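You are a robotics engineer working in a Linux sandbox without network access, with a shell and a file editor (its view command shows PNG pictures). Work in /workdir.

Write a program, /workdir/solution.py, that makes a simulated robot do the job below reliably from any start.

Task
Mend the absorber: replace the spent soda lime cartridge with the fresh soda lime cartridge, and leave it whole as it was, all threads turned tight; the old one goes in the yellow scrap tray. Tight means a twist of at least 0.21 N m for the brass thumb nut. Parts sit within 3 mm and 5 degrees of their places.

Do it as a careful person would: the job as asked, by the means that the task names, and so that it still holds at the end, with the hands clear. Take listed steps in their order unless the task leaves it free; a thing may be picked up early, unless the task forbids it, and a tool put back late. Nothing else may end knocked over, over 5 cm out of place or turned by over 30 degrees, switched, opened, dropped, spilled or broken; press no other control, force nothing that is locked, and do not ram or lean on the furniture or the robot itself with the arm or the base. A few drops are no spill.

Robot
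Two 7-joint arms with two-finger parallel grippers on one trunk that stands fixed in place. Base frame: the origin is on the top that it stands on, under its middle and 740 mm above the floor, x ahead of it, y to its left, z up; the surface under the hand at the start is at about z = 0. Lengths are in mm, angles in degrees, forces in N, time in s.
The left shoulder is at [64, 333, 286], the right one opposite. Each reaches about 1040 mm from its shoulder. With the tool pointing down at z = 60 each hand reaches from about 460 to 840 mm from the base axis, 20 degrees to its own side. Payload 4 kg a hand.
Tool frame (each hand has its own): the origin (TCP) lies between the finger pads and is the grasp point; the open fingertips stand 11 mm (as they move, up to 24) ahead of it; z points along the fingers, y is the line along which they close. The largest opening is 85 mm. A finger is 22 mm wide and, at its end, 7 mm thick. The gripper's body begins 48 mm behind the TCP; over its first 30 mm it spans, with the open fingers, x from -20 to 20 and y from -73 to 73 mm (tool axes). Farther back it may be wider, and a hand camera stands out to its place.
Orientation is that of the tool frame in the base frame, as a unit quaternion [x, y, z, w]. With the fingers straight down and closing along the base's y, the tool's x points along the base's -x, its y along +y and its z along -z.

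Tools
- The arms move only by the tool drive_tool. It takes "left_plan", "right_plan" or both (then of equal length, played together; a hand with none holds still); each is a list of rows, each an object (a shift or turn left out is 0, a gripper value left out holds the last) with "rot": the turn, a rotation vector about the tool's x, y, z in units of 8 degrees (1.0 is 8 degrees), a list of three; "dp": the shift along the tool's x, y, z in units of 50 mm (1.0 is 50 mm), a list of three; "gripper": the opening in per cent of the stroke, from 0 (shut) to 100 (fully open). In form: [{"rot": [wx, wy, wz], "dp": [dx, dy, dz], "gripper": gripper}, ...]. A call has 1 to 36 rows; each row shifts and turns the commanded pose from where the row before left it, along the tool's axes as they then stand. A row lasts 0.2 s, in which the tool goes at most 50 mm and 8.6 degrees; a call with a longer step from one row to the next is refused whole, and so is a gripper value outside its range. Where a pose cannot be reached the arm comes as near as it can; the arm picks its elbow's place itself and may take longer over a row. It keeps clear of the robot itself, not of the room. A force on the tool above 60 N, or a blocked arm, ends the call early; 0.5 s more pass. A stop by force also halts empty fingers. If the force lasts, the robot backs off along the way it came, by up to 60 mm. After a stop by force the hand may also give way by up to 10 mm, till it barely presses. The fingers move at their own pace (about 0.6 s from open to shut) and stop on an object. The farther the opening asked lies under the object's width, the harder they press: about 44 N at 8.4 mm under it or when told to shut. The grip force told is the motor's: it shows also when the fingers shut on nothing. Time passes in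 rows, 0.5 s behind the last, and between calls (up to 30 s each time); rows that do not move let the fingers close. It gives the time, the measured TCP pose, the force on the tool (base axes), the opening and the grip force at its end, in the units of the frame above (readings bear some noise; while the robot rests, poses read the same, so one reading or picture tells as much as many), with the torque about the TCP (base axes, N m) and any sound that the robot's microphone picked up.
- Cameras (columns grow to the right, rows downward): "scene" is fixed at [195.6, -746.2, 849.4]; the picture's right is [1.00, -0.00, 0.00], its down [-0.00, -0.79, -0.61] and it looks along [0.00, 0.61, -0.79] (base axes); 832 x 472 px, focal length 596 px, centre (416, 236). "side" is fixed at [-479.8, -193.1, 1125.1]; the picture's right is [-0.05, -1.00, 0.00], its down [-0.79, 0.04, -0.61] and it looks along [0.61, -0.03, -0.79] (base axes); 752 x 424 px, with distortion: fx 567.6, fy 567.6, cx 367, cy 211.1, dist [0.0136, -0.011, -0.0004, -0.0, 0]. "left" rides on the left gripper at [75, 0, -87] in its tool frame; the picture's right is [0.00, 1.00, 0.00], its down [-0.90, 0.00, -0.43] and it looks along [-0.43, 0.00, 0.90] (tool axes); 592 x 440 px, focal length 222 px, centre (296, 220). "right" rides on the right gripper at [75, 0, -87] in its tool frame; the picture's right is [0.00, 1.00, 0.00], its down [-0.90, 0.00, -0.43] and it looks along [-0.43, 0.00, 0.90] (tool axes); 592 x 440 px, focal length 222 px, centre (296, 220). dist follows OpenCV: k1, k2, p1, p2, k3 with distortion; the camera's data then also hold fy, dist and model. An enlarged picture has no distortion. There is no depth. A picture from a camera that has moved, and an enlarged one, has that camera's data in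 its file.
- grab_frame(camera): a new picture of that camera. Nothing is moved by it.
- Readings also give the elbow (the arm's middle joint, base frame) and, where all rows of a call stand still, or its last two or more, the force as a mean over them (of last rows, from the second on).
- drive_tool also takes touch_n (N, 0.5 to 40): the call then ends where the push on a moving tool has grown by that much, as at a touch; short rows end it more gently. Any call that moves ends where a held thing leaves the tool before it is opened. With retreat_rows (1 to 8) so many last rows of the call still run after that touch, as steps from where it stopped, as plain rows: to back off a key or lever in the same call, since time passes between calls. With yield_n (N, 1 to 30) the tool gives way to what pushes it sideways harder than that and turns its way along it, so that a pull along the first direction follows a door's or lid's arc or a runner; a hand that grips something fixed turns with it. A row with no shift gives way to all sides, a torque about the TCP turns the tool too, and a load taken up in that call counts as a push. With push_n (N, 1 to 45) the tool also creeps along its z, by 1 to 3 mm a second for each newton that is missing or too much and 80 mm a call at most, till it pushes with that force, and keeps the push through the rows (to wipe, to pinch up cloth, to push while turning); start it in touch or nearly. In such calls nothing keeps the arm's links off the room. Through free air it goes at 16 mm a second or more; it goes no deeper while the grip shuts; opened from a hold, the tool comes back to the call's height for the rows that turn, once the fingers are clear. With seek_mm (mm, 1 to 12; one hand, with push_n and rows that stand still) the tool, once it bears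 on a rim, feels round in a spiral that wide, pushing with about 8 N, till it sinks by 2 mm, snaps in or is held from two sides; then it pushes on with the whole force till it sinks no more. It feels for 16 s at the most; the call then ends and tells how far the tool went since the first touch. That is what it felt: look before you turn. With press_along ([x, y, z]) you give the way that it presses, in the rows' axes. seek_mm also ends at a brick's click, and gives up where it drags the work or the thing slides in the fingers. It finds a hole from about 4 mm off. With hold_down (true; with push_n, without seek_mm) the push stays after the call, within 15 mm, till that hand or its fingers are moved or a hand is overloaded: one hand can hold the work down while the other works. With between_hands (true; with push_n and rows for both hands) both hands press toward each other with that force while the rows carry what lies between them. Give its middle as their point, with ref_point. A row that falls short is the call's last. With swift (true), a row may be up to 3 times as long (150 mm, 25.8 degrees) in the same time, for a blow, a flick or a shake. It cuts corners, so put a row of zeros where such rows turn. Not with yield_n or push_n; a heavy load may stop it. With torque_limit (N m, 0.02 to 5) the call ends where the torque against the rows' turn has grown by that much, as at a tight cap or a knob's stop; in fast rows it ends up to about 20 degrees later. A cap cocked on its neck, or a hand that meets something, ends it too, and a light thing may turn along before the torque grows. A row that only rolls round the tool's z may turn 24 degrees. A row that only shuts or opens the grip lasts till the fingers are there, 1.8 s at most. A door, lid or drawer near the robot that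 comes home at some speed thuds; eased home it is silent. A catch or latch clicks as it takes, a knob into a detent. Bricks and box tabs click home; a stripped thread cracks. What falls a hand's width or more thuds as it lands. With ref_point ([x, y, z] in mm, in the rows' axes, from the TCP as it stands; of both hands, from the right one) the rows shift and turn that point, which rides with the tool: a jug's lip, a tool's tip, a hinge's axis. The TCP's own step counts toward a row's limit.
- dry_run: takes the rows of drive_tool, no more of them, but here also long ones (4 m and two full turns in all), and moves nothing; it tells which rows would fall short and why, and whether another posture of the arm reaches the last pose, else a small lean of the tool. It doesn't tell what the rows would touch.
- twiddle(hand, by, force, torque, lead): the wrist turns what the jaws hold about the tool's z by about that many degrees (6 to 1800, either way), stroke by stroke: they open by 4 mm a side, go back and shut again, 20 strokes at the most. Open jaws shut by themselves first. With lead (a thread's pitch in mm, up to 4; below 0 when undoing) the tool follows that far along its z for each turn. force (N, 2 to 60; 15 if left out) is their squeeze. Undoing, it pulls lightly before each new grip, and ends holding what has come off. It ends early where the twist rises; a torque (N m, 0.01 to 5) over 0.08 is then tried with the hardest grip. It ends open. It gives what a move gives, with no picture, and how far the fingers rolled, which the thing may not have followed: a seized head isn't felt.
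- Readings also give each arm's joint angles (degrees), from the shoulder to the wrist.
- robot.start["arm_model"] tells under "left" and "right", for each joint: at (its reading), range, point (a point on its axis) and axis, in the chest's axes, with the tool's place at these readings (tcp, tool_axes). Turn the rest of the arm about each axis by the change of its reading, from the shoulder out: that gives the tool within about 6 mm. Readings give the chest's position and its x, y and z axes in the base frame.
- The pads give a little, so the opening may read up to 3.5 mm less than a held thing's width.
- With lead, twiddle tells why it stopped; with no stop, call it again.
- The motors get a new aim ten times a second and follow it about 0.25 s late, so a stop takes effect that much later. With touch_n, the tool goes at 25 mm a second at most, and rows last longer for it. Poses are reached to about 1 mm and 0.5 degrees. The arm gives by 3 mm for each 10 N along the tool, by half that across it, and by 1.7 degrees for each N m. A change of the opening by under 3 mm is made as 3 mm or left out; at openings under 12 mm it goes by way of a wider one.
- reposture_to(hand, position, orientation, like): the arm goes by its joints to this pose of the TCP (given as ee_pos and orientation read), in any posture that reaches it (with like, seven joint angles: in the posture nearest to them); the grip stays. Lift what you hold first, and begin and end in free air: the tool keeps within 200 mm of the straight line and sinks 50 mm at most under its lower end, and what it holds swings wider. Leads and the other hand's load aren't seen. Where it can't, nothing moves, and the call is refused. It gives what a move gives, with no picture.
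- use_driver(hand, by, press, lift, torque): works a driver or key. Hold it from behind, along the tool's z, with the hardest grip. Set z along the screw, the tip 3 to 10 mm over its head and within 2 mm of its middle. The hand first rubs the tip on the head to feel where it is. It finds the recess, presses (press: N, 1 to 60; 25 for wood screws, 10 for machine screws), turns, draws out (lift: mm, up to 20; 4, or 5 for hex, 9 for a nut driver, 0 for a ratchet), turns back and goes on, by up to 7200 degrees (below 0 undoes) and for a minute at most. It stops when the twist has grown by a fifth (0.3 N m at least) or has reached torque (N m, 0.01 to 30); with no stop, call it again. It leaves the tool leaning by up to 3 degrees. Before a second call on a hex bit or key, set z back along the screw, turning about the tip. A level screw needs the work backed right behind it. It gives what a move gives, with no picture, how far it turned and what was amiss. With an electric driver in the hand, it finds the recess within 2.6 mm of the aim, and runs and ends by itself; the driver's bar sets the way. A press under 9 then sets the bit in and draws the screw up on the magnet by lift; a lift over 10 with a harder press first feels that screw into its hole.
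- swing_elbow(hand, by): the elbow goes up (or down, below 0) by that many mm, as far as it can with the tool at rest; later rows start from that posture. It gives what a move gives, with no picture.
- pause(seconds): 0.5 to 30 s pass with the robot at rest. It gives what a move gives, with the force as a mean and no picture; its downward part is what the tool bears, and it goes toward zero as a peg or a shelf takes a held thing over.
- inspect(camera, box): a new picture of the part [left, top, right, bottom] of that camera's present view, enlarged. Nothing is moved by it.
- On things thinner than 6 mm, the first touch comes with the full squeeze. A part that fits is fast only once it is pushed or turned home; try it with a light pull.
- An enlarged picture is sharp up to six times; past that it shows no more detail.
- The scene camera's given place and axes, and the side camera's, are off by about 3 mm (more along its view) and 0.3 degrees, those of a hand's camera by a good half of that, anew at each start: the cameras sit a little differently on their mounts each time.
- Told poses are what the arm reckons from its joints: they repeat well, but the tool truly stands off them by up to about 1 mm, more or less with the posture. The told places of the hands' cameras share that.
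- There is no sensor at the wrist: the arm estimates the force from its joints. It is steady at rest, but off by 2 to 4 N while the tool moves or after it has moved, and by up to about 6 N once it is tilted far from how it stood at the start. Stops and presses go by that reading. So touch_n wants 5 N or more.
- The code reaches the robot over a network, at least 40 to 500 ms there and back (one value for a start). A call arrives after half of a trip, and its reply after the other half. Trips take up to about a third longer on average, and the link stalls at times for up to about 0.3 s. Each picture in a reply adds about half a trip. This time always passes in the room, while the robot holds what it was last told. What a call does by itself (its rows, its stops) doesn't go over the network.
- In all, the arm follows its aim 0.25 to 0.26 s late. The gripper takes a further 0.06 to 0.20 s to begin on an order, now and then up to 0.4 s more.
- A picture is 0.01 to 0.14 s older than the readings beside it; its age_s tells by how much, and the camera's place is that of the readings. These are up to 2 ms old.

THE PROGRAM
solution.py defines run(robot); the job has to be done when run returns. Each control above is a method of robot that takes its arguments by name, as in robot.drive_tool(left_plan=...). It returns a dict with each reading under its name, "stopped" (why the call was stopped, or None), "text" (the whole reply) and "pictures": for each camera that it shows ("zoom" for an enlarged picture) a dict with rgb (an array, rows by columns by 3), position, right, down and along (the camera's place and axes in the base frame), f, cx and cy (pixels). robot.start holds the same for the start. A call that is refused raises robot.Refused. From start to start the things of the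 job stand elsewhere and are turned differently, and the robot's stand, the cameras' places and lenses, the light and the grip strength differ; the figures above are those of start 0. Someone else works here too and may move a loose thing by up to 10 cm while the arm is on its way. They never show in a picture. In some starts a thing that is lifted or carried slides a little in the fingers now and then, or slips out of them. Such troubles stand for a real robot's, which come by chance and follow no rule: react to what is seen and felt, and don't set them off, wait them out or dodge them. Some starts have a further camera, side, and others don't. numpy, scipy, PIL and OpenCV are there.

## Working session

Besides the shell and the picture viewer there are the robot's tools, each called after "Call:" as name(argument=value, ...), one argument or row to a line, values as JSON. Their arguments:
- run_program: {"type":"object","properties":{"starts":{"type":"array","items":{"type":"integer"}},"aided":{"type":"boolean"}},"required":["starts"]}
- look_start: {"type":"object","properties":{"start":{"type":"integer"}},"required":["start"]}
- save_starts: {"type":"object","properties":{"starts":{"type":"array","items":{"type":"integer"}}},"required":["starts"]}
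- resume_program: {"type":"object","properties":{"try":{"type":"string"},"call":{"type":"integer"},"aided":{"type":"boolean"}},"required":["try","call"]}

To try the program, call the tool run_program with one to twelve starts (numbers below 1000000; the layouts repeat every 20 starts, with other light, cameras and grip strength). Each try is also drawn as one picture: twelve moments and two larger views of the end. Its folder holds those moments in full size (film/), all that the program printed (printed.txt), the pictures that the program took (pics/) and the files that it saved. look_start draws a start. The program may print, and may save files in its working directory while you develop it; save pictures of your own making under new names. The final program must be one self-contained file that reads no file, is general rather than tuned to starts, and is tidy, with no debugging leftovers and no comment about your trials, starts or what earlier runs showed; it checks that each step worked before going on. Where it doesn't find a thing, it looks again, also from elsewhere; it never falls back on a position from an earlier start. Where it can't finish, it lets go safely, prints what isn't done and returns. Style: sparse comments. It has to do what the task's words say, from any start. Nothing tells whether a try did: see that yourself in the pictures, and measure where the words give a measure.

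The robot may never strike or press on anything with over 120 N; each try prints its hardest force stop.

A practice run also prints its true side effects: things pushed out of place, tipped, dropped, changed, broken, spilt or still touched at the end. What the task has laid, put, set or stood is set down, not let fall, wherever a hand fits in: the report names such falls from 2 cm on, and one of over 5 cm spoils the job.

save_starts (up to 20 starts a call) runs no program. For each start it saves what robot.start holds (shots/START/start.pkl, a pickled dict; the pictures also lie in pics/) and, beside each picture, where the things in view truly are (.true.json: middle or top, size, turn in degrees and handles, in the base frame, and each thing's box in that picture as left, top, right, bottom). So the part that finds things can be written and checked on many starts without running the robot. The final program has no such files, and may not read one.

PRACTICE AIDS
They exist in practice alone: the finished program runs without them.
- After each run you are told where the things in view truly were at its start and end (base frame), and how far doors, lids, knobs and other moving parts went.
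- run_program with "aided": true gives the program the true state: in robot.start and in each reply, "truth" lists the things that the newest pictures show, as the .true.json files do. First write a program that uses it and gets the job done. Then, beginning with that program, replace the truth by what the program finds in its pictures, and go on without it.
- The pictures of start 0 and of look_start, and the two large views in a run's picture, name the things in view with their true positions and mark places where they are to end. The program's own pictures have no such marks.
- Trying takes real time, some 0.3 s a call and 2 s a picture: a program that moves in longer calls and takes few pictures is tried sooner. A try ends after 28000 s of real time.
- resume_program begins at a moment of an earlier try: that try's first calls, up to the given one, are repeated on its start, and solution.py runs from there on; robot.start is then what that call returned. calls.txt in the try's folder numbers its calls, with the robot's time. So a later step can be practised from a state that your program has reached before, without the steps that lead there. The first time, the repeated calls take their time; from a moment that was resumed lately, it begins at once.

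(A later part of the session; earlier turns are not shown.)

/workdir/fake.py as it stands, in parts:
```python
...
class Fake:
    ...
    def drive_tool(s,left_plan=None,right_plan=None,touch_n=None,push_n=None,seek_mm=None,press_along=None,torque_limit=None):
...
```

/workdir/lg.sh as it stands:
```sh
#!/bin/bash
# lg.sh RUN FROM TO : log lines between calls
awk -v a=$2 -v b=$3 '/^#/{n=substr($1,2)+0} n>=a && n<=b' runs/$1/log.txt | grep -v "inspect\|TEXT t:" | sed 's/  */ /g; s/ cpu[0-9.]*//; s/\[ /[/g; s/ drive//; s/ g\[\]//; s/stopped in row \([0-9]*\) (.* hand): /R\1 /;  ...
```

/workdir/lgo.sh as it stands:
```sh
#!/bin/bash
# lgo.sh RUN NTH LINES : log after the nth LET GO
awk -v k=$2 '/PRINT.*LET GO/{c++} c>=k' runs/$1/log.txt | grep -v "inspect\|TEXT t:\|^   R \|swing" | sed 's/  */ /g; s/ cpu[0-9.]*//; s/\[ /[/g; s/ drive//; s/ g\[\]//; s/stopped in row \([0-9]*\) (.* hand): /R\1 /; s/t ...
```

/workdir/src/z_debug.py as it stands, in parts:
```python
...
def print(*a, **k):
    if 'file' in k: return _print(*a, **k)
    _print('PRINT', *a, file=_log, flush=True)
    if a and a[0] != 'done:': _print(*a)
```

Call:
run_program(
  starts=[1,5,9,10,11,14,16,18,33,77,102,106],
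  aided=true,
)

```text
start 1: the program ran to its end; ended at 1003 s after 411 calls; force stops 0; side effects: none; picture: runs/016_start1/film.png
truly, at the start (base frame, mm): fresh soda lime cartridge middle [131.0, 117.0, 34.0], turned 43.0 degrees; seal ring middle [172.0, -83.0, 96.0], turned -45.0 degrees; clamp lid middle [172.0, -83.0, 116.0], turned -45.0 degrees; brass thumb nut middle [134.0, -45.0, 121.0], turned -45.0 degrees; brass thumb nut middle [210.0, -121.0, 121.0], turned -45.0 degrees; spent soda lime cartridge middle [172.0, -83.0, 64.0], turned -45.0 degrees; yellow scrap tray top [377.0, -224.0, 4.0], turned -50.0 degrees; leaflet middle [449.0, 35.0, 133.0], turned -63.0 degrees; scrap tray middle [377.0, -224.0, 15.0], turned -50.0 degrees; leaflet middle [603.0, 349.0, 133.0], turned 135.0 degrees
truly, at the end (base frame, mm): fresh soda lime cartridge middle [173.0, -83.0, 64.0], turned 61.0 degrees; seal ring middle [172.0, -83.0, 96.0], turned 165.0 degrees; clamp lid middle [172.0, -83.0, 116.0], turned 135.0 degrees; brass thumb nut middle [134.0, -45.0, 122.0], turned 53.0 degrees; brass thumb nut middle [210.0, -121.0, 121.0], turned 35.0 degrees; spent soda lime cartridge middle [377.0, -226.0, 38.0], turned -30.0 degrees; yellow scrap tray top [377.0, -224.0, 4.0], turned -50.0 degrees; leaflet middle [449.0, 35.0, 133.0], turned -63.0 degrees; scrap tray middle [377.0, -224.0, 15.0], turned -50.0 degrees
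seal ring: LET GO
thumb nut: the thumb nut did not come up
cpu 51

start 5: the program ran to its end; ended at 1175 s after 407 calls; force stops 0; side effects: abs fresh on the floor; picture: runs/016_start5/film.png
truly, at the start (base frame, mm): fresh soda lime cartridge middle [108.0, -175.0, 34.0], turned -123.0 degrees; seal ring middle [207.0, -118.0, 96.0], turned -45.0 degrees; clamp lid middle [207.0, -118.0, 116.0], turned -45.0 degrees; brass thumb nut middle [169.0, -80.0, 121.0], turned -45.0 degrees; brass thumb nut middle [245.0, -156.0, 121.0], turned -45.0 degrees; spent soda lime cartridge middle [207.0, -118.0, 64.0], turned -45.0 degrees; yellow scrap tray top [290.0, -341.0, 4.0], turned -81.0 degrees; leaflet middle [408.0, 58.0, 133.0], turned -36.0 degrees; scrap tray middle [290.0, -341.0, 15.0], turned -81.0 degrees
truly, at the end (base frame, mm): fresh soda lime cartridge middle [51.0, -334.0, -706.0], turned 49.0 degrees; seal ring middle [189.0, -334.0, 6.0], turned 29.0 degrees; clamp lid middle [405.0, -208.0, 15.0], turned -90.0 degrees; brass thumb nut middle [171.0, -245.0, 8.0], turned 98.0 degrees; brass thumb nut middle [316.0, -227.0, 8.0], turned 73.0 degrees; spent soda lime cartridge middle [208.0, -117.0, 65.0], turned -74.0 degrees; yellow scrap tray top [290.0, -341.0, 4.0], turned -81.0 degrees; leaflet middle [408.0, 58.0, 133.0], turned -36.0 degrees; scrap tray middle [290.0, -341.0, 15.0], turned -81.0 degrees
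fresh cartridge: LET GO
fresh cartridge: the fresh cartridge is not where it was
fresh cartridge: the fresh cartridge does not go down
fresh cartridge: the fresh cartridge is not where it was put
Stopped: the fresh cartridge was not found. Not done: seat the fresh cartridge; put the seal ring back; put the lid back; run the first nut down; run the second nut down; tighten the second nut; tighten the first nut; check the second nut
cpu 480

start 9: the program ran to its end; ended at 1185 s after 485 calls; force stops 0; side effects: none; picture: runs/016_start9/film.png
truly, at the start (base frame, mm): fresh soda lime cartridge middle [259.0, 29.0, 34.0], turned 148.0 degrees; seal ring middle [243.0, -153.0, 96.0], turned -45.0 degrees; clamp lid middle [243.0, -153.0, 116.0], turned -45.0 degrees; brass thumb nut middle [204.0, -115.0, 121.0], turned -45.0 degrees; brass thumb nut middle [281.0, -192.0, 121.0], turned -45.0 degrees; spent soda lime cartridge middle [243.0, -153.0, 64.0], turned -45.0 degrees; yellow scrap tray top [414.0, -355.0, 4.0], turned -38.0 degrees; leaflet middle [447.0, 72.0, 133.0], turned -44.0 degrees; scrap tray middle [414.0, -355.0, 15.0], turned -38.0 degrees
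truly, at the end (base frame, mm): fresh soda lime cartridge middle [243.0, -154.0, 64.0], turned 147.0 degrees; seal ring middle [243.0, -155.0, 96.0], turned -62.0 degrees; clamp lid middle [243.0, -154.0, 116.0], turned -45.0 degrees; brass thumb nut middle [204.0, -115.0, 122.0], turned 94.0 degrees; brass thumb nut middle [281.0, -192.0, 121.0], turned -24.0 degrees; spent soda lime cartridge middle [416.0, -356.0, 38.0], turned -90.0 degrees; yellow scrap tray top [414.0, -355.0, 4.0], turned -38.0 degrees; scrap tray middle [414.0, -355.0, 15.0], turned -38.0 degrees; leaflet middle [447.0, 72.0, 133.0], turned -44.0 degrees
clamp lid: LET GO
thumb nut: LET GO
cpu 127

start 10: the program ran to its end; ended at 410 s after 159 calls; force stops 0; side effects: none; picture: runs/016_start10/film.png
truly, at the start (base frame, mm): fresh soda lime cartridge middle [135.0, -67.0, 34.0], turned 11.0 degrees; seal ring middle [242.0, -224.0, 96.0], turned -45.0 degrees; clamp lid middle [242.0, -224.0, 116.0], turned -45.0 degrees; brass thumb nut middle [204.0, -186.0, 121.0], turned -45.0 degrees; brass thumb nut middle [281.0, -262.0, 121.0], turned -45.0 degrees; spent soda lime cartridge middle [242.0, -224.0, 64.0], turned -45.0 degrees; yellow scrap tray top [359.0, -470.0, 4.0], turned -45.0 degrees; leaflet middle [349.0, 5.0, 133.0], turned -44.0 degrees; scrap tray middle [359.0, -470.0, 15.0], turned -45.0 degrees
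truly, at the end (base frame, mm): fresh soda lime cartridge middle [135.0, -67.0, 34.0], turned 11.0 degrees; seal ring middle [170.0, -296.0, 6.0], turned 15.0 degrees; clamp lid middle [62.0, -152.0, 15.0], turned -90.0 degrees; brass thumb nut middle [207.0, -351.0, 8.0], turned -91.0 degrees; brass thumb nut middle [135.0, -153.0, 8.0], turned -74.0 degrees; spent soda lime cartridge middle [242.0, -224.0, 64.0], turned -45.0 degrees; yellow scrap tray top [359.0, -470.0, 4.0], turned -45.0 degrees; scrap tray middle [359.0, -470.0, 15.0], turned -45.0 degrees; leaflet middle [349.0, 5.0, 133.0], turned -44.0 degrees
spent cartridge: the arm fell short
the arm fell short
the arm fell short
the arm fell short
Stopped: the arm fell short. Not done: put the spent cartridge in the tray; seat the fresh cartridge; put the seal ring back; put the lid back; run the first nut down; run the second nut down; tighten the second nut; tighten the first nut; check the second nut
The hand could not be drawn well clear: the arm fell short
cpu 21

start 11: the program ran to its end; ended at 739 s after 346 calls; force stops 0; side effects: none; picture: runs/016_start11/film.png
truly, at the start (base frame, mm): fresh soda lime cartridge middle [184.0, 364.0, 34.0], turned 41.0 degrees; seal ring middle [271.0, 182.0, 96.0], turned -135.0 degrees; clamp lid middle [271.0, 182.0, 116.0], turned -135.0 degrees; brass thumb nut middle [309.0, 220.0, 121.0], turned -135.0 degrees; brass thumb nut middle [233.0, 144.0, 121.0], turned -135.0 degrees; spent soda lime cartridge middle [271.0, 182.0, 64.0], turned -135.0 degrees; yellow scrap tray top [141.0, -88.0, 4.0], turned -117.0 degrees; leaflet middle [513.0, 12.0, 133.0], turned -119.0 degrees; scrap tray middle [141.0, -88.0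, 15.0], turned -117.0 degrees
truly, at the end (base frame, mm): fresh soda lime cartridge middle [271.0, 182.0, 64.0], turned 131.0 degrees; seal ring middle [271.0, 182.0, 96.0], turned -135.0 degrees; clamp lid middle [271.0, 181.0, 117.0], turned 45.0 degrees; brass thumb nut middle [309.0, 220.0, 122.0], turned 165.0 degrees; brass thumb nut middle [63.0, 270.0, 14.0], turned -71.0 degrees; spent soda lime cartridge middle [140.0, -88.0, 38.0], turned 135.0 degrees; yellow scrap tray top [141.0, -88.0, 4.0], turned -117.0 degrees; leaflet middle [513.0, 12.0, 133.0], turned -119.0 degrees; scrap tray middle [141.0, -88.0, 15.0], turned -117.0 degrees
clamp lid: LET GO
thumb nut: LET GO
Stopped: there is no room to pick the thumb nut up. Not done: run the second nut down; tighten the second nut; tighten the first nut; check the second nut
cpu 71

start 14: the program ran to its end; ended at 955 s after 419 calls; force stops 0; side effects: none; picture: runs/016_start14/film.png
truly, at the start (base frame, mm): fresh soda lime cartridge middle [117.0, 122.0, 34.0], turned -176.0 degrees; seal ring middle [172.0, -83.0, 96.0], turned -45.0 degrees; clamp lid middle [172.0, -83.0, 116.0], turned -45.0 degrees; brass thumb nut middle [134.0, -45.0, 121.0], turned -45.0 degrees; brass thumb nut middle [210.0, -121.0, 121.0], turned -45.0 degrees; spent soda lime cartridge middle [172.0, -83.0, 64.0], turned -45.0 degrees; yellow scrap tray top [316.0, -299.0, 4.0], turned -35.0 degrees; leaflet middle [414.0, 55.0, 133.0], turned -44.0 degrees; leaflet middle [603.0, 349.0, 133.0], turned 135.0 degrees; scrap tray middle [316.0, -299.0, 15.0], turned -35.0 degrees
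truly, at the end (base frame, mm): fresh soda lime cartridge middle [172.0, -83.0, 64.0], turned -162.0 degrees; seal ring middle [172.0, -84.0, 96.0], turned -46.0 degrees; clamp lid middle [172.0, -83.0, 116.0], turned 135.0 degrees; brass thumb nut middle [134.0, -45.0, 122.0], turned -16.0 degrees; brass thumb nut middle [210.0, -121.0, 121.0], turned -84.0 degrees; spent soda lime cartridge middle [316.0, -301.0, 38.0], turned -45.0 degrees; yellow scrap tray top [316.0, -299.0, 4.0], turned -35.0 degrees; leaflet middle [414.0, 55.0, 133.0], turned -44.0 degrees; scrap tray middle [316.0, -299.0, 15.0], turned -35.0 degrees
clamp lid: LET GO
thumb nut: LET GO
cpu 69

start 16: the program ran to its end; ended at 675 s after 298 calls; force stops 0; side effects: none; picture: runs/016_start16/film.png
truly, at the start (base frame, mm): fresh soda lime cartridge middle [104.0, 115.0, 34.0], turned 160.0 degrees; seal ring middle [172.0, -83.0, 96.0], turned -45.0 degrees; clamp lid middle [172.0, -83.0, 116.0], turned -45.0 degrees; brass thumb nut middle [134.0, -45.0, 121.0], turned -45.0 degrees; brass thumb nut middle [210.0, -121.0, 121.0], turned -45.0 degrees; spent soda lime cartridge middle [172.0, -83.0, 64.0], turned -45.0 degrees; yellow scrap tray top [335.0, -230.0, 4.0], turned -32.0 degrees; leaflet middle [463.0, 95.0, 133.0], turned -49.0 degrees; scrap tray middle [335.0, -230.0, 15.0], turned -32.0 degrees
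truly, at the end (base frame, mm): fresh soda lime cartridge middle [173.0, -83.0, 64.0], turned 174.0 degrees; seal ring middle [173.0, -84.0, 96.0], turned -64.0 degrees; clamp lid middle [172.0, -83.0, 117.0], turned -45.0 degrees; brass thumb nut middle [252.0, -203.0, 14.0], turned -58.0 degrees; brass thumb nut middle [227.0, -282.0, 8.0], turned 49.0 degrees; spent soda lime cartridge middle [335.0, -230.0, 38.0], turned -30.0 degrees; yellow scrap tray top [337.0, -232.0, 4.0], turned -33.0 degrees; scrap tray middle [337.0, -232.0, 15.0], turned -33.0 degrees; leaflet middle [463.0, 95.0, 133.0], turned -49.0 degrees
seal ring: LET GO
thumb nut: LET GO
Stopped: there is no room to pick the thumb nut up. Not done: run the first nut down; run the second nut down; tighten the second nut; tighten the first nut; check the second nut
cpu 69

start 18: the program ran to its end; ended at 1048 s after 385 calls; force stops 0; side effects: none; picture: runs/016_start18/film.png
truly, at the start (base frame, mm): fresh soda lime cartridge middle [145.0, 38.0, 34.0], turned -43.0 degrees; seal ring middle [243.0, -153.0, 96.0], turned -45.0 degrees; clamp lid middle [243.0, -153.0, 116.0], turned -45.0 degrees; brass thumb nut middle [204.0, -115.0, 121.0], turned -45.0 degrees; brass thumb nut middle [281.0, -192.0, 121.0], turned -45.0 degrees; spent soda lime cartridge middle [243.0, -153.0, 64.0], turned -45.0 degrees; yellow scrap tray top [415.0, -369.0, 4.0], turned -45.0 degrees; leaflet middle [436.0, 85.0, 133.0], turned -61.0 degrees; scrap tray middle [415.0, -369.0, 15.0], turned -45.0 degrees
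truly, at the end (base frame, mm): fresh soda lime cartridge middle [243.0, -154.0, 64.0], turned -89.0 degrees; seal ring middle [242.0, -155.0, 96.0], turned -61.0 degrees; clamp lid middle [243.0, -153.0, 116.0], turned -45.0 degrees; brass thumb nut middle [204.0, -115.0, 122.0], turned -9.0 degrees; brass thumb nut middle [281.0, -192.0, 121.0], turned 34.0 degrees; spent soda lime cartridge middle [416.0, -370.0, 38.0], turned -90.0 degrees; yellow scrap tray top [415.0, -369.0, 4.0], turned -45.0 degrees; scrap tray middle [415.0, -369.0, 15.0], turned -45.0 degrees; leaflet middle [436.0, 85.0, 133.0], turned -61.0 degrees
clamp lid: LET GO
cpu 54

start 33: the program ran to its end; ended at 1115 s after 504 calls; force stops 0; side effects: none; picture: runs/016_start33/film.png
truly, at the start (base frame, mm): fresh soda lime cartridge middle [60.0, -84.0, 34.0], turned -48.0 degrees; seal ring middle [172.0, -224.0, 96.0], turned -45.0 degrees; clamp lid middle [172.0, -224.0, 116.0], turned -45.0 degrees; brass thumb nut middle [134.0, -186.0, 121.0], turned -45.0 degrees; brass thumb nut middle [210.0, -262.0, 121.0], turned -45.0 degrees; spent soda lime cartridge middle [172.0, -224.0, 64.0], turned -45.0 degrees; yellow scrap tray top [266.0, -442.0, 4.0], turned -12.0 degrees; leaflet middle [312.0, 30.0, 133.0], turned -39.0 degrees; scrap tray middle [266.0, -442.0, 15.0], turned -12.0 degrees; leaflet middle [603.0, 207.0, 133.0], turned 135.0 degrees
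truly, at the end (base frame, mm): fresh soda lime cartridge middle [172.0, -225.0, 64.0], turned -106.0 degrees; seal ring middle [173.0, -225.0, 96.0], turned -52.0 degrees; clamp lid middle [172.0, -225.0, 116.0], turned -45.0 degrees; brass thumb nut middle [134.0, -186.0, 122.0], turned 157.0 degrees; brass thumb nut middle [210.0, -262.0, 121.0], turned 16.0 degrees; spent soda lime cartridge middle [265.0, -443.0, 38.0], turned -45.0 degrees; yellow scrap tray top [266.0, -442.0, 4.0], turned -12.0 degrees; scrap tray middle [266.0, -442.0, 15.0], turned -12.0 degrees; leaflet middle [312.0, 30.0, 133.0], turned -39.0 degrees
fresh cartridge: LET GO
seal ring: LET GO
cpu 80

start 77: the program ran to its end; ended at 1080 s after 449 calls; force stops 0; side effects: none; picture: runs/016_start77/film.png
truly, at the start (base frame, mm): fresh soda lime cartridge middle [210.0, -45.0, 34.0], turned 140.0 degrees; seal ring middle [263.0, -180.0, 96.0], turned -90.0 degrees; clamp lid middle [263.0, -180.0, 116.0], turned -90.0 degrees; brass thumb nut middle [263.0, -126.0, 121.0], turned -90.0 degrees; brass thumb nut middle [263.0, -234.0, 121.0], turned -90.0 degrees; spent soda lime cartridge middle [263.0, -180.0, 64.0], turned -90.0 degrees; yellow scrap tray top [269.0, -432.0, 4.0], turned -113.0 degrees; scrap tray middle [269.0, -432.0, 15.0], turned -113.0 degrees; leaflet middle [557.0, -248.0, 133.0], turned -106.0 degrees
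truly, at the end (base frame, mm): fresh soda lime cartridge middle [263.0, -181.0, 64.0], turned 131.0 degrees; seal ring middle [264.0, -181.0, 96.0], turned -86.0 degrees; clamp lid middle [263.0, -181.0, 116.0], turned -90.0 degrees; brass thumb nut middle [263.0, -126.0, 122.0], turned -45.0 degrees; brass thumb nut middle [263.0, -234.0, 121.0], turned 138.0 degrees; spent soda lime cartridge middle [270.0, -436.0, 38.0], turned -165.0 degrees; yellow scrap tray top [269.0, -432.0, 4.0], turned -113.0 degrees; scrap tray middle [269.0, -432.0, 15.0], turned -113.0 degrees; leaflet middle [557.0, -248.0, 133.0], turned -106.0 degrees
fresh cartridge: the fresh cartridge is not where it was
clamp lid: LET GO
thumb nut: LET GO
cpu 93

start 102: the program ran to its end; ended at 1227 s after 549 calls; force stops 0; side effects: none; picture: runs/016_start102/film.png
truly, at the start (base frame, mm): fresh soda lime cartridge middle [100.0, -164.0, 34.0], turned 131.0 degrees; seal ring middle [263.0, -180.0, 96.0], turned -90.0 degrees; clamp lid middle [263.0, -180.0, 116.0], turned -90.0 degrees; brass thumb nut middle [263.0, -126.0, 121.0], turned -90.0 degrees; brass thumb nut middle [263.0, -234.0, 121.0], turned -90.0 degrees; spent soda lime cartridge middle [263.0, -180.0, 64.0], turned -90.0 degrees; yellow scrap tray top [279.0, -385.0, 4.0], turned -89.0 degrees; scrap tray middle [279.0, -385.0, 15.0], turned -89.0 degrees; leaflet middle [569.0, -194.0, 133.0], turned -97.0 degrees
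truly, at the end (base frame, mm): fresh soda lime cartridge middle [263.0, -181.0, 64.0], turned 95.0 degrees; seal ring middle [264.0, -181.0, 96.0], turned -86.0 degrees; clamp lid middle [263.0, -181.0, 116.0], turned 90.0 degrees; brass thumb nut middle [263.0, -126.0, 122.0], turned 66.0 degrees; brass thumb nut middle [263.0, -234.0, 121.0], turned 161.0 degrees; spent soda lime cartridge middle [277.0, -381.0, 38.0], turned -105.0 degrees; yellow scrap tray top [279.0, -385.0, 4.0], turned -89.0 degrees; scrap tray middle [279.0, -385.0, 15.0], turned -89.0 degrees; leaflet middle [569.0, -194.0, 133.0], turned -97.0 degrees
fresh cartridge: stopped in row 4 (left hand): the held thing left the tool; the commanded pose is now the measured one
clamp lid: LET GO
thumb nut: LET GO
thumb nut: the thumb nut is not where it was put
cpu 163

start 106: the program ran to its end; ended at 1563 s after 666 calls; force stops 0; side effects: none; picture: runs/016_start106/film.png
truly, at the start (base frame, mm): fresh soda lime cartridge middle [141.0, -228.0, 34.0], turned 161.0 degrees; seal ring middle [243.0, -153.0, 96.0], turned -45.0 degrees; clamp lid middle [243.0, -153.0, 116.0], turned -45.0 degrees; brass thumb nut middle [204.0, -115.0, 121.0], turned -45.0 degrees; brass thumb nut middle [281.0, -192.0, 121.0], turned -45.0 degrees; spent soda lime cartridge middle [243.0, -153.0, 64.0], turned -45.0 degrees; yellow scrap tray top [439.0, -307.0, 4.0], turned -14.0 degrees; leaflet middle [387.0, 49.0, 133.0], turned -46.0 degrees; scrap tray middle [439.0, -307.0, 15.0], turned -14.0 degrees
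truly, at the end (base frame, mm): fresh soda lime cartridge middle [243.0, -154.0, 64.0], turned 116.0 degrees; seal ring middle [243.0, -154.0, 96.0], turned -121.0 degrees; clamp lid middle [242.0, -153.0, 116.0], turned -45.0 degrees; brass thumb nut middle [204.0, -115.0, 122.0], turned -108.0 degrees; brass thumb nut middle [281.0, -192.0, 121.0], turned -142.0 degrees; spent soda lime cartridge middle [447.0, -305.0, 32.0], turned -5.0 degrees; yellow scrap tray top [441.0, -307.0, 4.0], turned -14.0 degrees; leaflet middle [387.0, 49.0, 133.0], turned -46.0 degrees; scrap tray middle [441.0, -307.0, 15.0], turned -14.0 degrees
spent cartridge: LET GO
spent cartridge: the spent cartridge is not where it was put
spent cartridge: the spent cartridge is not where it was
spent cartridge: the spent cartridge is not where it was
spent cartridge: the spent cartridge is not where it was
spent cartridge: the spent cartridge is not where it was
spent cartridge: the spent cartridge is not where it was
spent cartridge: the spent cartridge is not where it was
spent cartridge: the spent cartridge is not where it was
spent cartridge: the spent cartridge is not where it was
spent cartridge: the spent cartridge is not where it was
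spent cartridge: the spent cartridge is not where it was
The spent cartridge fell into the tray and could not be set down anew.
seal ring: the seal ring is not where it was
clamp lid: LET GO
cpu 310
```

```bash
cd /workdir && ./lg.sh 016_start10 132 150 170 | grep -v "^ S\|^ H0\|^ ="; grep "^#14[0-9]" runs/016_start10/log.txt | grep -o "^#[0-9]*\|q3 .*" | tr '\n' ' '; grep -h "^14[0-9] \|^13[89] " runs/016_start10/calls.txt | cut -c1-200 | head -5
```

```text
#132 t372 l n1 -> [241.7 -222.5 166.8 -59.8 0.3] w55.4 F[1.0 1.4 0.0] Mz-0.03 
> put table[170.3 -295.7 0.0] [170.3 -295.7 22.5 0.1 0.0]
#133 t375 l n10 -> [169.9 -295.6 48.3 -0.1 -0.1] w55.4 F[1.3 0.7 1.2] Mz-0.02 
> aim_load table[170.3 -295.7 0.0]
#135 t377 l n1 -> [169.3 -296.2 47.9 -0.2 -0.1] w55.4 F[1.4 1.0 -0.1] Mz-0.03 
> lower [169.7 -296.3 22.9 -0.1 0.1] 0.0
#136 t378 l n5 {touch_n: 9} -> [169.4 -296.1 26.6 -0.2 -0.2] w55.4 F[-0.3 0.9 0.6] Mz0.06 
#137 t381 l n9 {touch_n: 6} -> [169.6 -297.0 22.8 -0.2 -0.1] w55.4 F[0.3 1.8 1.1] Mz0.00 R8 touch
#138 t382 l n1 g[72] -> [169.4 -296.6 22.7 -0.2 -0.1] w72.9 F[1.0 1.7 0.5] Mz-0.07 
#139 t384 l n4 -> [169.0 -296.9 54.3 -0.2 -0.1] w72.9 F[1.3 0.2 -0.6] Mz-0.07 
PRINT done: take off the seal ring
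> take spent cartridge [242.3 -223.7 82.0 -14.9 -12.0]
#141 t388 l n31 -> [168.2 -297.1 102.8 -0.2 -0.1] w72.9 F[0.0 0.0 -0.2] Mz0.00 
! take: the arm fell short
PRINT spent cartridge: the arm fell short
> recover spent cartridge
#142 t389 l n1 g[76] -> [168.3 -296.7 103.3 -0.2 -0.1] w76.9 F[-0.6 1.2 -0.4] Mz-0.02 
#143 t390 l n1 {touch_n: 30} -> [168.3 -296.8 103.3 -0.2 -0.1] w76.9 F[-0.5 1.2 -0.3] Mz-0.02 
> study spent cartridge
#145 t393 l n8 g[85] -> [168.4 -296.6 104.6 -0.2 -0.1] w85.1 F[0.0 2.0 0.1] Mz-0.02 
! study: the arm fell short
! recover: the arm fell short
PRINT the arm fell short
> recover spent cartridge
#146 t394 l n1 g[76] -> [168.3 -296.6 104.5 -0.2 -0.1] w76.6 F[0.2 2.0 -0.1] Mz-0.03 
#147 t396 l n1 {touch_n: 30} -> [167.9 -296.4 104.1 -0.2 -0.1] w76.6 F[0.1 0.9 0.7] Mz-0.12 
> study spent cartridge
#149 t398 swing l n0 {by: 66.03} -> [168.2 -296.6 104.6 -0.2 -0.1] w76.6 F[0.2 0.8 0.8] Mz-0.14 
#150 t400 l n8 g[85] -> [168.2 -296.6 104.5 -0.2 -0.1] w85.1 F[0.2 0.7 0.7] Mz-0.14 
! study: the arm fell short
! recover: the arm fell short
PRINT the arm fell short
> recover spent cartridge
#140 #141 q3 13  #142 q3 13  #143 q3 13  #144 #145 q3 13  #146 q3 13  #147 q3 57  #148 #149 q3 57  138 382.3 s drive_tool
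139 384.0 s drive_tool
140 384.3 s inspect
141 387.6 s drive_tool
142 389.2 s drive_tool
```

```bash
cd /workdir && ./lgo.sh 016_start5 1 400 150 | grep -v "^#" | awk '!/^ S/ || $6>0.44' | head -70
```

```text
PRINT fresh: LET GO
> recover fresh
 S34 fresh v1 score -0.09 [138.6 -120.7 79.8] yaw-51.5 lean40.2 true [51.0, -334.0] z-740.0 yaw49.0 tilt0
> hunt fresh
 S35 fresh v1 score 0.55 [174.3 -114.6 30.0] true [51.0, -334.0] z-740.0 yaw49.0 tilt0
 S36 fresh v1 score 0.55 [162.2 -148.9 58.1] yaw-45.0 lean90.0 true [51.0, -334.0] z-740.0 yaw49.0 tilt0
> study fresh
 S37 fresh v3 score 0.55 [209.9 -118.7 -6.1] yaw0.5 lean3.9 true [51.0, -334.0] z-740.0 yaw49.0 tilt0
 STUDY fresh False [186.3 -124.9 58.1] lean0 true ([51.0, -334.0, -706.0], 0)
 S46 fresh v1 score 0.53 [161.6 -106.7 60.0] true [51.0, -334.0] z-740.0 yaw49.0 tilt0
 S47 fresh v1 score 0.42 [199.2 -118.6 58.1] yaw75.0 lean90.0 true [51.0, -334.0] z-740.0 yaw49.0 tilt0
> study fresh
 S48 fresh v3 score 0.29 [159.3 -106.4 65.8] yaw-6.2 lean3.5 true [51.0, -334.0] z-740.0 yaw49.0 tilt0
 STUDY fresh False [161.6 -106.7 94.0] lean0 true ([51.0, -334.0, -706.0], 0)
 S57 fresh v1 score 0.52 [206.1 -128.6 30.0] true [51.0, -334.0] z-740.0 yaw49.0 tilt0
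 S58 fresh v1 score 0.45 [177.9 -156.4 58.1] yaw-45.0 lean90.0 true [51.0, -334.0] z-740.0 yaw49.0 tilt0
> study fresh
 S59 fresh v3 score 0.57 [207.3 -118.6 -5.4] yaw1.3 lean1.2 true [51.0, -334.0] z-740.0 yaw49.0 tilt0
 STUDY fresh False [206.1 -128.6 64.0] lean0 true ([51.0, -334.0, -706.0], 0)
 S68 fresh v2 score 0.24 [171.5 -110.8 30.0] true [51.0, -334.0] z-740.0 yaw49.0 tilt0
 S69 fresh v2 score 0.28 [199.7 -118.6 58.1] yaw75.0 lean90.0 true [51.0, -334.0] z-740.0 yaw49.0 tilt0
 S70 fresh v1 score 0.41 [159.3 -79.4 30.0] true [51.0, -334.0] z-740.0 yaw49.0 tilt0
 S71 fresh v1 score 0.44 [186.6 -95.7 58.1] yaw60.0 lean90.0 true [51.0, -334.0] z-740.0 yaw49.0 tilt0
> study fresh
 S72 fresh v3 score 0.57 [208.0 -118.2 -6.2] yaw3.6 lean0.5 true [51.0, -334.0] z-740.0 yaw49.0 tilt0
 STUDY fresh False [216.0 -112.7 58.1] lean0 true ([51.0, -334.0, -706.0], 0)
 S81 fresh v3 score 0.30 [171.8 -115.4 30.0] true [51.0, -334.0] z-740.0 yaw49.0 tilt0
 S82 fresh v3 score 0.22 [188.6 -128.0 58.1] yaw30.0 lean90.0 true [51.0, -334.0] z-740.0 yaw49.0 tilt0
 S83 fresh v1 score 0.40 [193.4 -91.4 30.0] true [51.0, -334.0] z-740.0 yaw49.0 tilt0
 S84 fresh v1 score 0.32 [154.3 -60.4 88.1] yaw45.0 lean90.0 true [51.0, -334.0] z-740.0 yaw49.0 tilt0
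> study fresh
 S85 fresh v3 score 0.59 [208.6 -119.6 -5.7] yaw-2.5 lean4.1 true [51.0, -334.0] z-740.0 yaw49.0 tilt0
 STUDY fresh False [193.4 -91.4 64.0] lean0 true ([51.0, -334.0, -706.0], 0)
 S94 fresh v3 score 0.21 [159.5 -79.2 30.0] true [51.0, -334.0] z-740.0 yaw49.0 tilt0
 S95 fresh v3 score 0.26 [197.6 -112.6 58.1] yaw30.0 lean90.0 true [51.0, -334.0] z-740.0 yaw49.0 tilt0
 S96 fresh v1 score 0.45 [293.4 -333.3 4.0] true [51.0, -334.0] z-740.0 yaw49.0 tilt0
 S97 fresh v1 score 0.00 [-268.2 59.7 28.1] yaw-30.0 lean90.0 true [51.0, -334.0] z-740.0 yaw49.0 tilt0
> study fresh
 S98 fresh v3 score 0.54 [290.9 -335.9 27.6] yaw-3.8 lean0.8 true [51.0, -334.0] z-740.0 yaw49.0 tilt0
 STUDY fresh True [291.3 -335.9 61.6] lean0 true ([51.0, -334.0, -706.0], 0)
> take fresh [291.3 -335.9 79.6 -78.8 12.0]
 S107 fresh v1 score 0.43 [289.4 -340.2 27.3] true [51.0, -334.0] z-740.0 yaw49.0 tilt0
! take: the fresh is not where it was
PRINT fresh: the fresh is not where it was
> recover fresh
 S108 fresh v1 score 0.39 [295.0 -340.0 28.3] true [51.0, -334.0] z-740.0 yaw49.0 tilt0
> hunt fresh
 S109 fresh v1 score 0.44 [294.7 -338.2 4.0] true [51.0, -334.0] z-740.0 yaw49.0 tilt0
 S110 fresh v1 score 0.36 [262.9 -308.4 32.1] yaw60.0 lean90.0 true [51.0, -334.0] z-740.0 yaw49.0 tilt0
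> study fresh
 S111 fresh v3 score 0.58 [291.3 -336.4 24.3] yaw-7.9 lean1.1 true [51.0, -334.0] z-740.0 yaw49.0 tilt0
 STUDY fresh True [291.4 -335.7 58.7] lean0 true ([51.0, -334.0, -706.0], 0)
> take fresh [291.4 -335.7 76.7 -67.9 12.0]
 S120 fresh v1 score 0.47 [291.2 -337.8 24.7] true [51.0, -334.0] z-740.0 yaw49.0 tilt0
 S121 fresh v1 score 0.31 [299.5 -347.5 24.7] true [51.0, -334.0] z-740.0 yaw49.0 tilt0
> put seat[207.9 -118.4 30.0] [207.9 -118.4 82.0 -74.9 12.0]
> aim_load seat[207.9 -118.4 30.0]
 H0 0.10 off [0.1 0.4 0.0]
 S122 fresh v1 score 0.29 [211.3 -128.4 134.7] yaw-7.0 lean0.1 true [51.0, -334.0] z-740.0 yaw49.0 tilt0
 S123 fresh v1 score 0.39 [211.1 -129.2 129.5] yaw-6.9 lean7.1 true [51.0, -334.0] z-740.0 yaw49.0 tilt0
 = [207.3 -116.3 99.5 -75.0 4.9]
> lower [207.3 -116.3 99.5 -75.0 4.9] 8
 = 7.566992493001308
 NOTE left joints allow a turn about the tools z of: [230.0, -200.0] | the left tool went since the first touch: [1.2, -1.9, -1.7]
! put: the fresh does not go down
PRINT fresh: the fresh does not go down
> recover fresh
> put seat[207.9 -118.4 30.0] [207.0 -116.4 99.5 -67.9 4.9]
> aim_load seat[207.9 -118.4 30.0]
 H0 0.35 off [-0.2 0.5 -0.0]
```

```bash
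cd /workdir && cp solution.py v/sol016.py && cat > solution.py <<'E'
def run(robot):
    s = robot.start
    print({k: s[k] for k in s if 'joint' in k or 'elbow' in k or 'pos' in k})
    def t(r): return ' | '.join(l[:260] for l in r['text'].split('\n') if not l.startswith(('t:', 'left_', 'right_', 'chest', 'hardest', 'stops so', 'truth')))
    for name, dp in dict(up=[0, 0, -0.5], px=[0.5, 0, 0], py=[0, 0.5, 0], my=[0, -0.5, 0]).items():
        print(name, t(robot.dry_run(left_plan=[{'dp': dp}] * 5))[:700])
    r = robot.drive_tool(left_plan=[{'dp': [0, 0, -0.5]}] * 4); print(r['left_ee_pos'], r['left_joint angles'], t(r))
    for name, dp in dict(up=[0, 0, -0.5], px=[0.5, 0, 0], py=[0, 0.5, 0], down=[0, 0, 0.2]).items():
        print(name, t(robot.dry_run(left_plan=[{'dp': dp}] * 3))[:500])
    robot.grab_frame(camera='scene')
E
```

```text
(no output)
```

Call:
resume_program(
  try="016_start10",
  call=140,
  aided=false,
)

```text
start 10: the program ran to its end; ended at 389 s after 10 calls; force stops 0; side effects: none; picture: runs/017_start10/film.png
truly, at the start (base frame, mm): fresh soda lime cartridge middle [135.0, -67.0, 34.0], turned 11.0 degrees; seal ring middle [242.0, -224.0, 96.0], turned -45.0 degrees; clamp lid middle [242.0, -224.0, 116.0], turned -45.0 degrees; brass thumb nut middle [204.0, -186.0, 121.0], turned -45.0 degrees; brass thumb nut middle [281.0, -262.0, 121.0], turned -45.0 degrees; spent soda lime cartridge middle [242.0, -224.0, 64.0], turned -45.0 degrees; yellow scrap tray top [359.0, -470.0, 4.0], turned -45.0 degrees; leaflet middle [349.0, 5.0, 133.0], turned -44.0 degrees; scrap tray middle [359.0, -470.0, 15.0], turned -45.0 degrees
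truly, at the end (base frame, mm): fresh soda lime cartridge middle [135.0, -67.0, 34.0], turned 11.0 degrees; seal ring middle [170.0, -296.0, 6.0], turned 15.0 degrees; clamp lid middle [62.0, -152.0, 15.0], turned -90.0 degrees; brass thumb nut middle [207.0, -351.0, 8.0], turned -91.0 degrees; brass thumb nut middle [135.0, -153.0, 8.0], turned -74.0 degrees; spent soda lime cartridge middle [242.0, -224.0, 64.0], turned -45.0 degrees; yellow scrap tray top [359.0, -470.0, 4.0], turned -45.0 degrees; scrap tray middle [359.0, -470.0, 15.0], turned -45.0 degrees; leaflet middle [349.0, 5.0, 133.0], turned -44.0 degrees
{'left_ee_pos': [169.0, -297.2, 54.1], 'left_joint angles': [85.3, 58.2, 12.5, 59.6, -12.0, 63.3, -73.0], 'left_elbow': [95.0, -26.9, 506.0], 'right_ee_pos': [60.0, -629.8, 400.6], 'right_joint angles': [-43.4, -4.2, 43.5, 92.3, 2.9, 90.8, -133.1], 'right_elbow': [36.1, -316.9, 706.0], 'chest position': [-0.1, 0.2, 285.8]}
up left hand would fall short: row 3, 4, 5 (row 3: the arm would meet the other arm; short by 22.0 mm and 0.0 degrees; no clear posture reaches the last pose from here; it does with the tool turned by [-15.0, 0.0, 0.0] degrees about the base axes)
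px every row is in reach
py left hand would fall short: row 1, 2, 3, 4, 5 (row 1: the arm would meet the robot's body; short by 23.0 mm and 0.0 degrees; no clear posture reaches the last pose from here; it does with the tool turned by [-15.0, 0.0, 0.0] degrees about the base axes)
my every row is in reach
[168.6, -296.0, 107.9] [85.3, 54.6, 12.8, 57.0, -11.2, 69.5, -73.6] left hand out of reach, approached as far as the arm can: row 3 (row 3: the arm would meet the other arm; short by 22.0 mm and 0.0 degrees) | left joints allow a turn about the tool's z of: [30.0, -70.0]
up left hand would fall short: row 1, 2, 3 (row 1: the arm would meet the other arm; short by 25.0 mm and 0.0 degrees; no clear posture reaches the last pose from here; it does with the tool turned by [-15.0, 0.0, 0.0] degrees about the base axes)
px every row is in reach
py left hand would fall short: row 1, 2, 3 (row 1: the arm would meet the robot's body; short by 25.0 mm and 0.0 degrees; another posture of the arm reaches the last pose)
down every row is in reach
```

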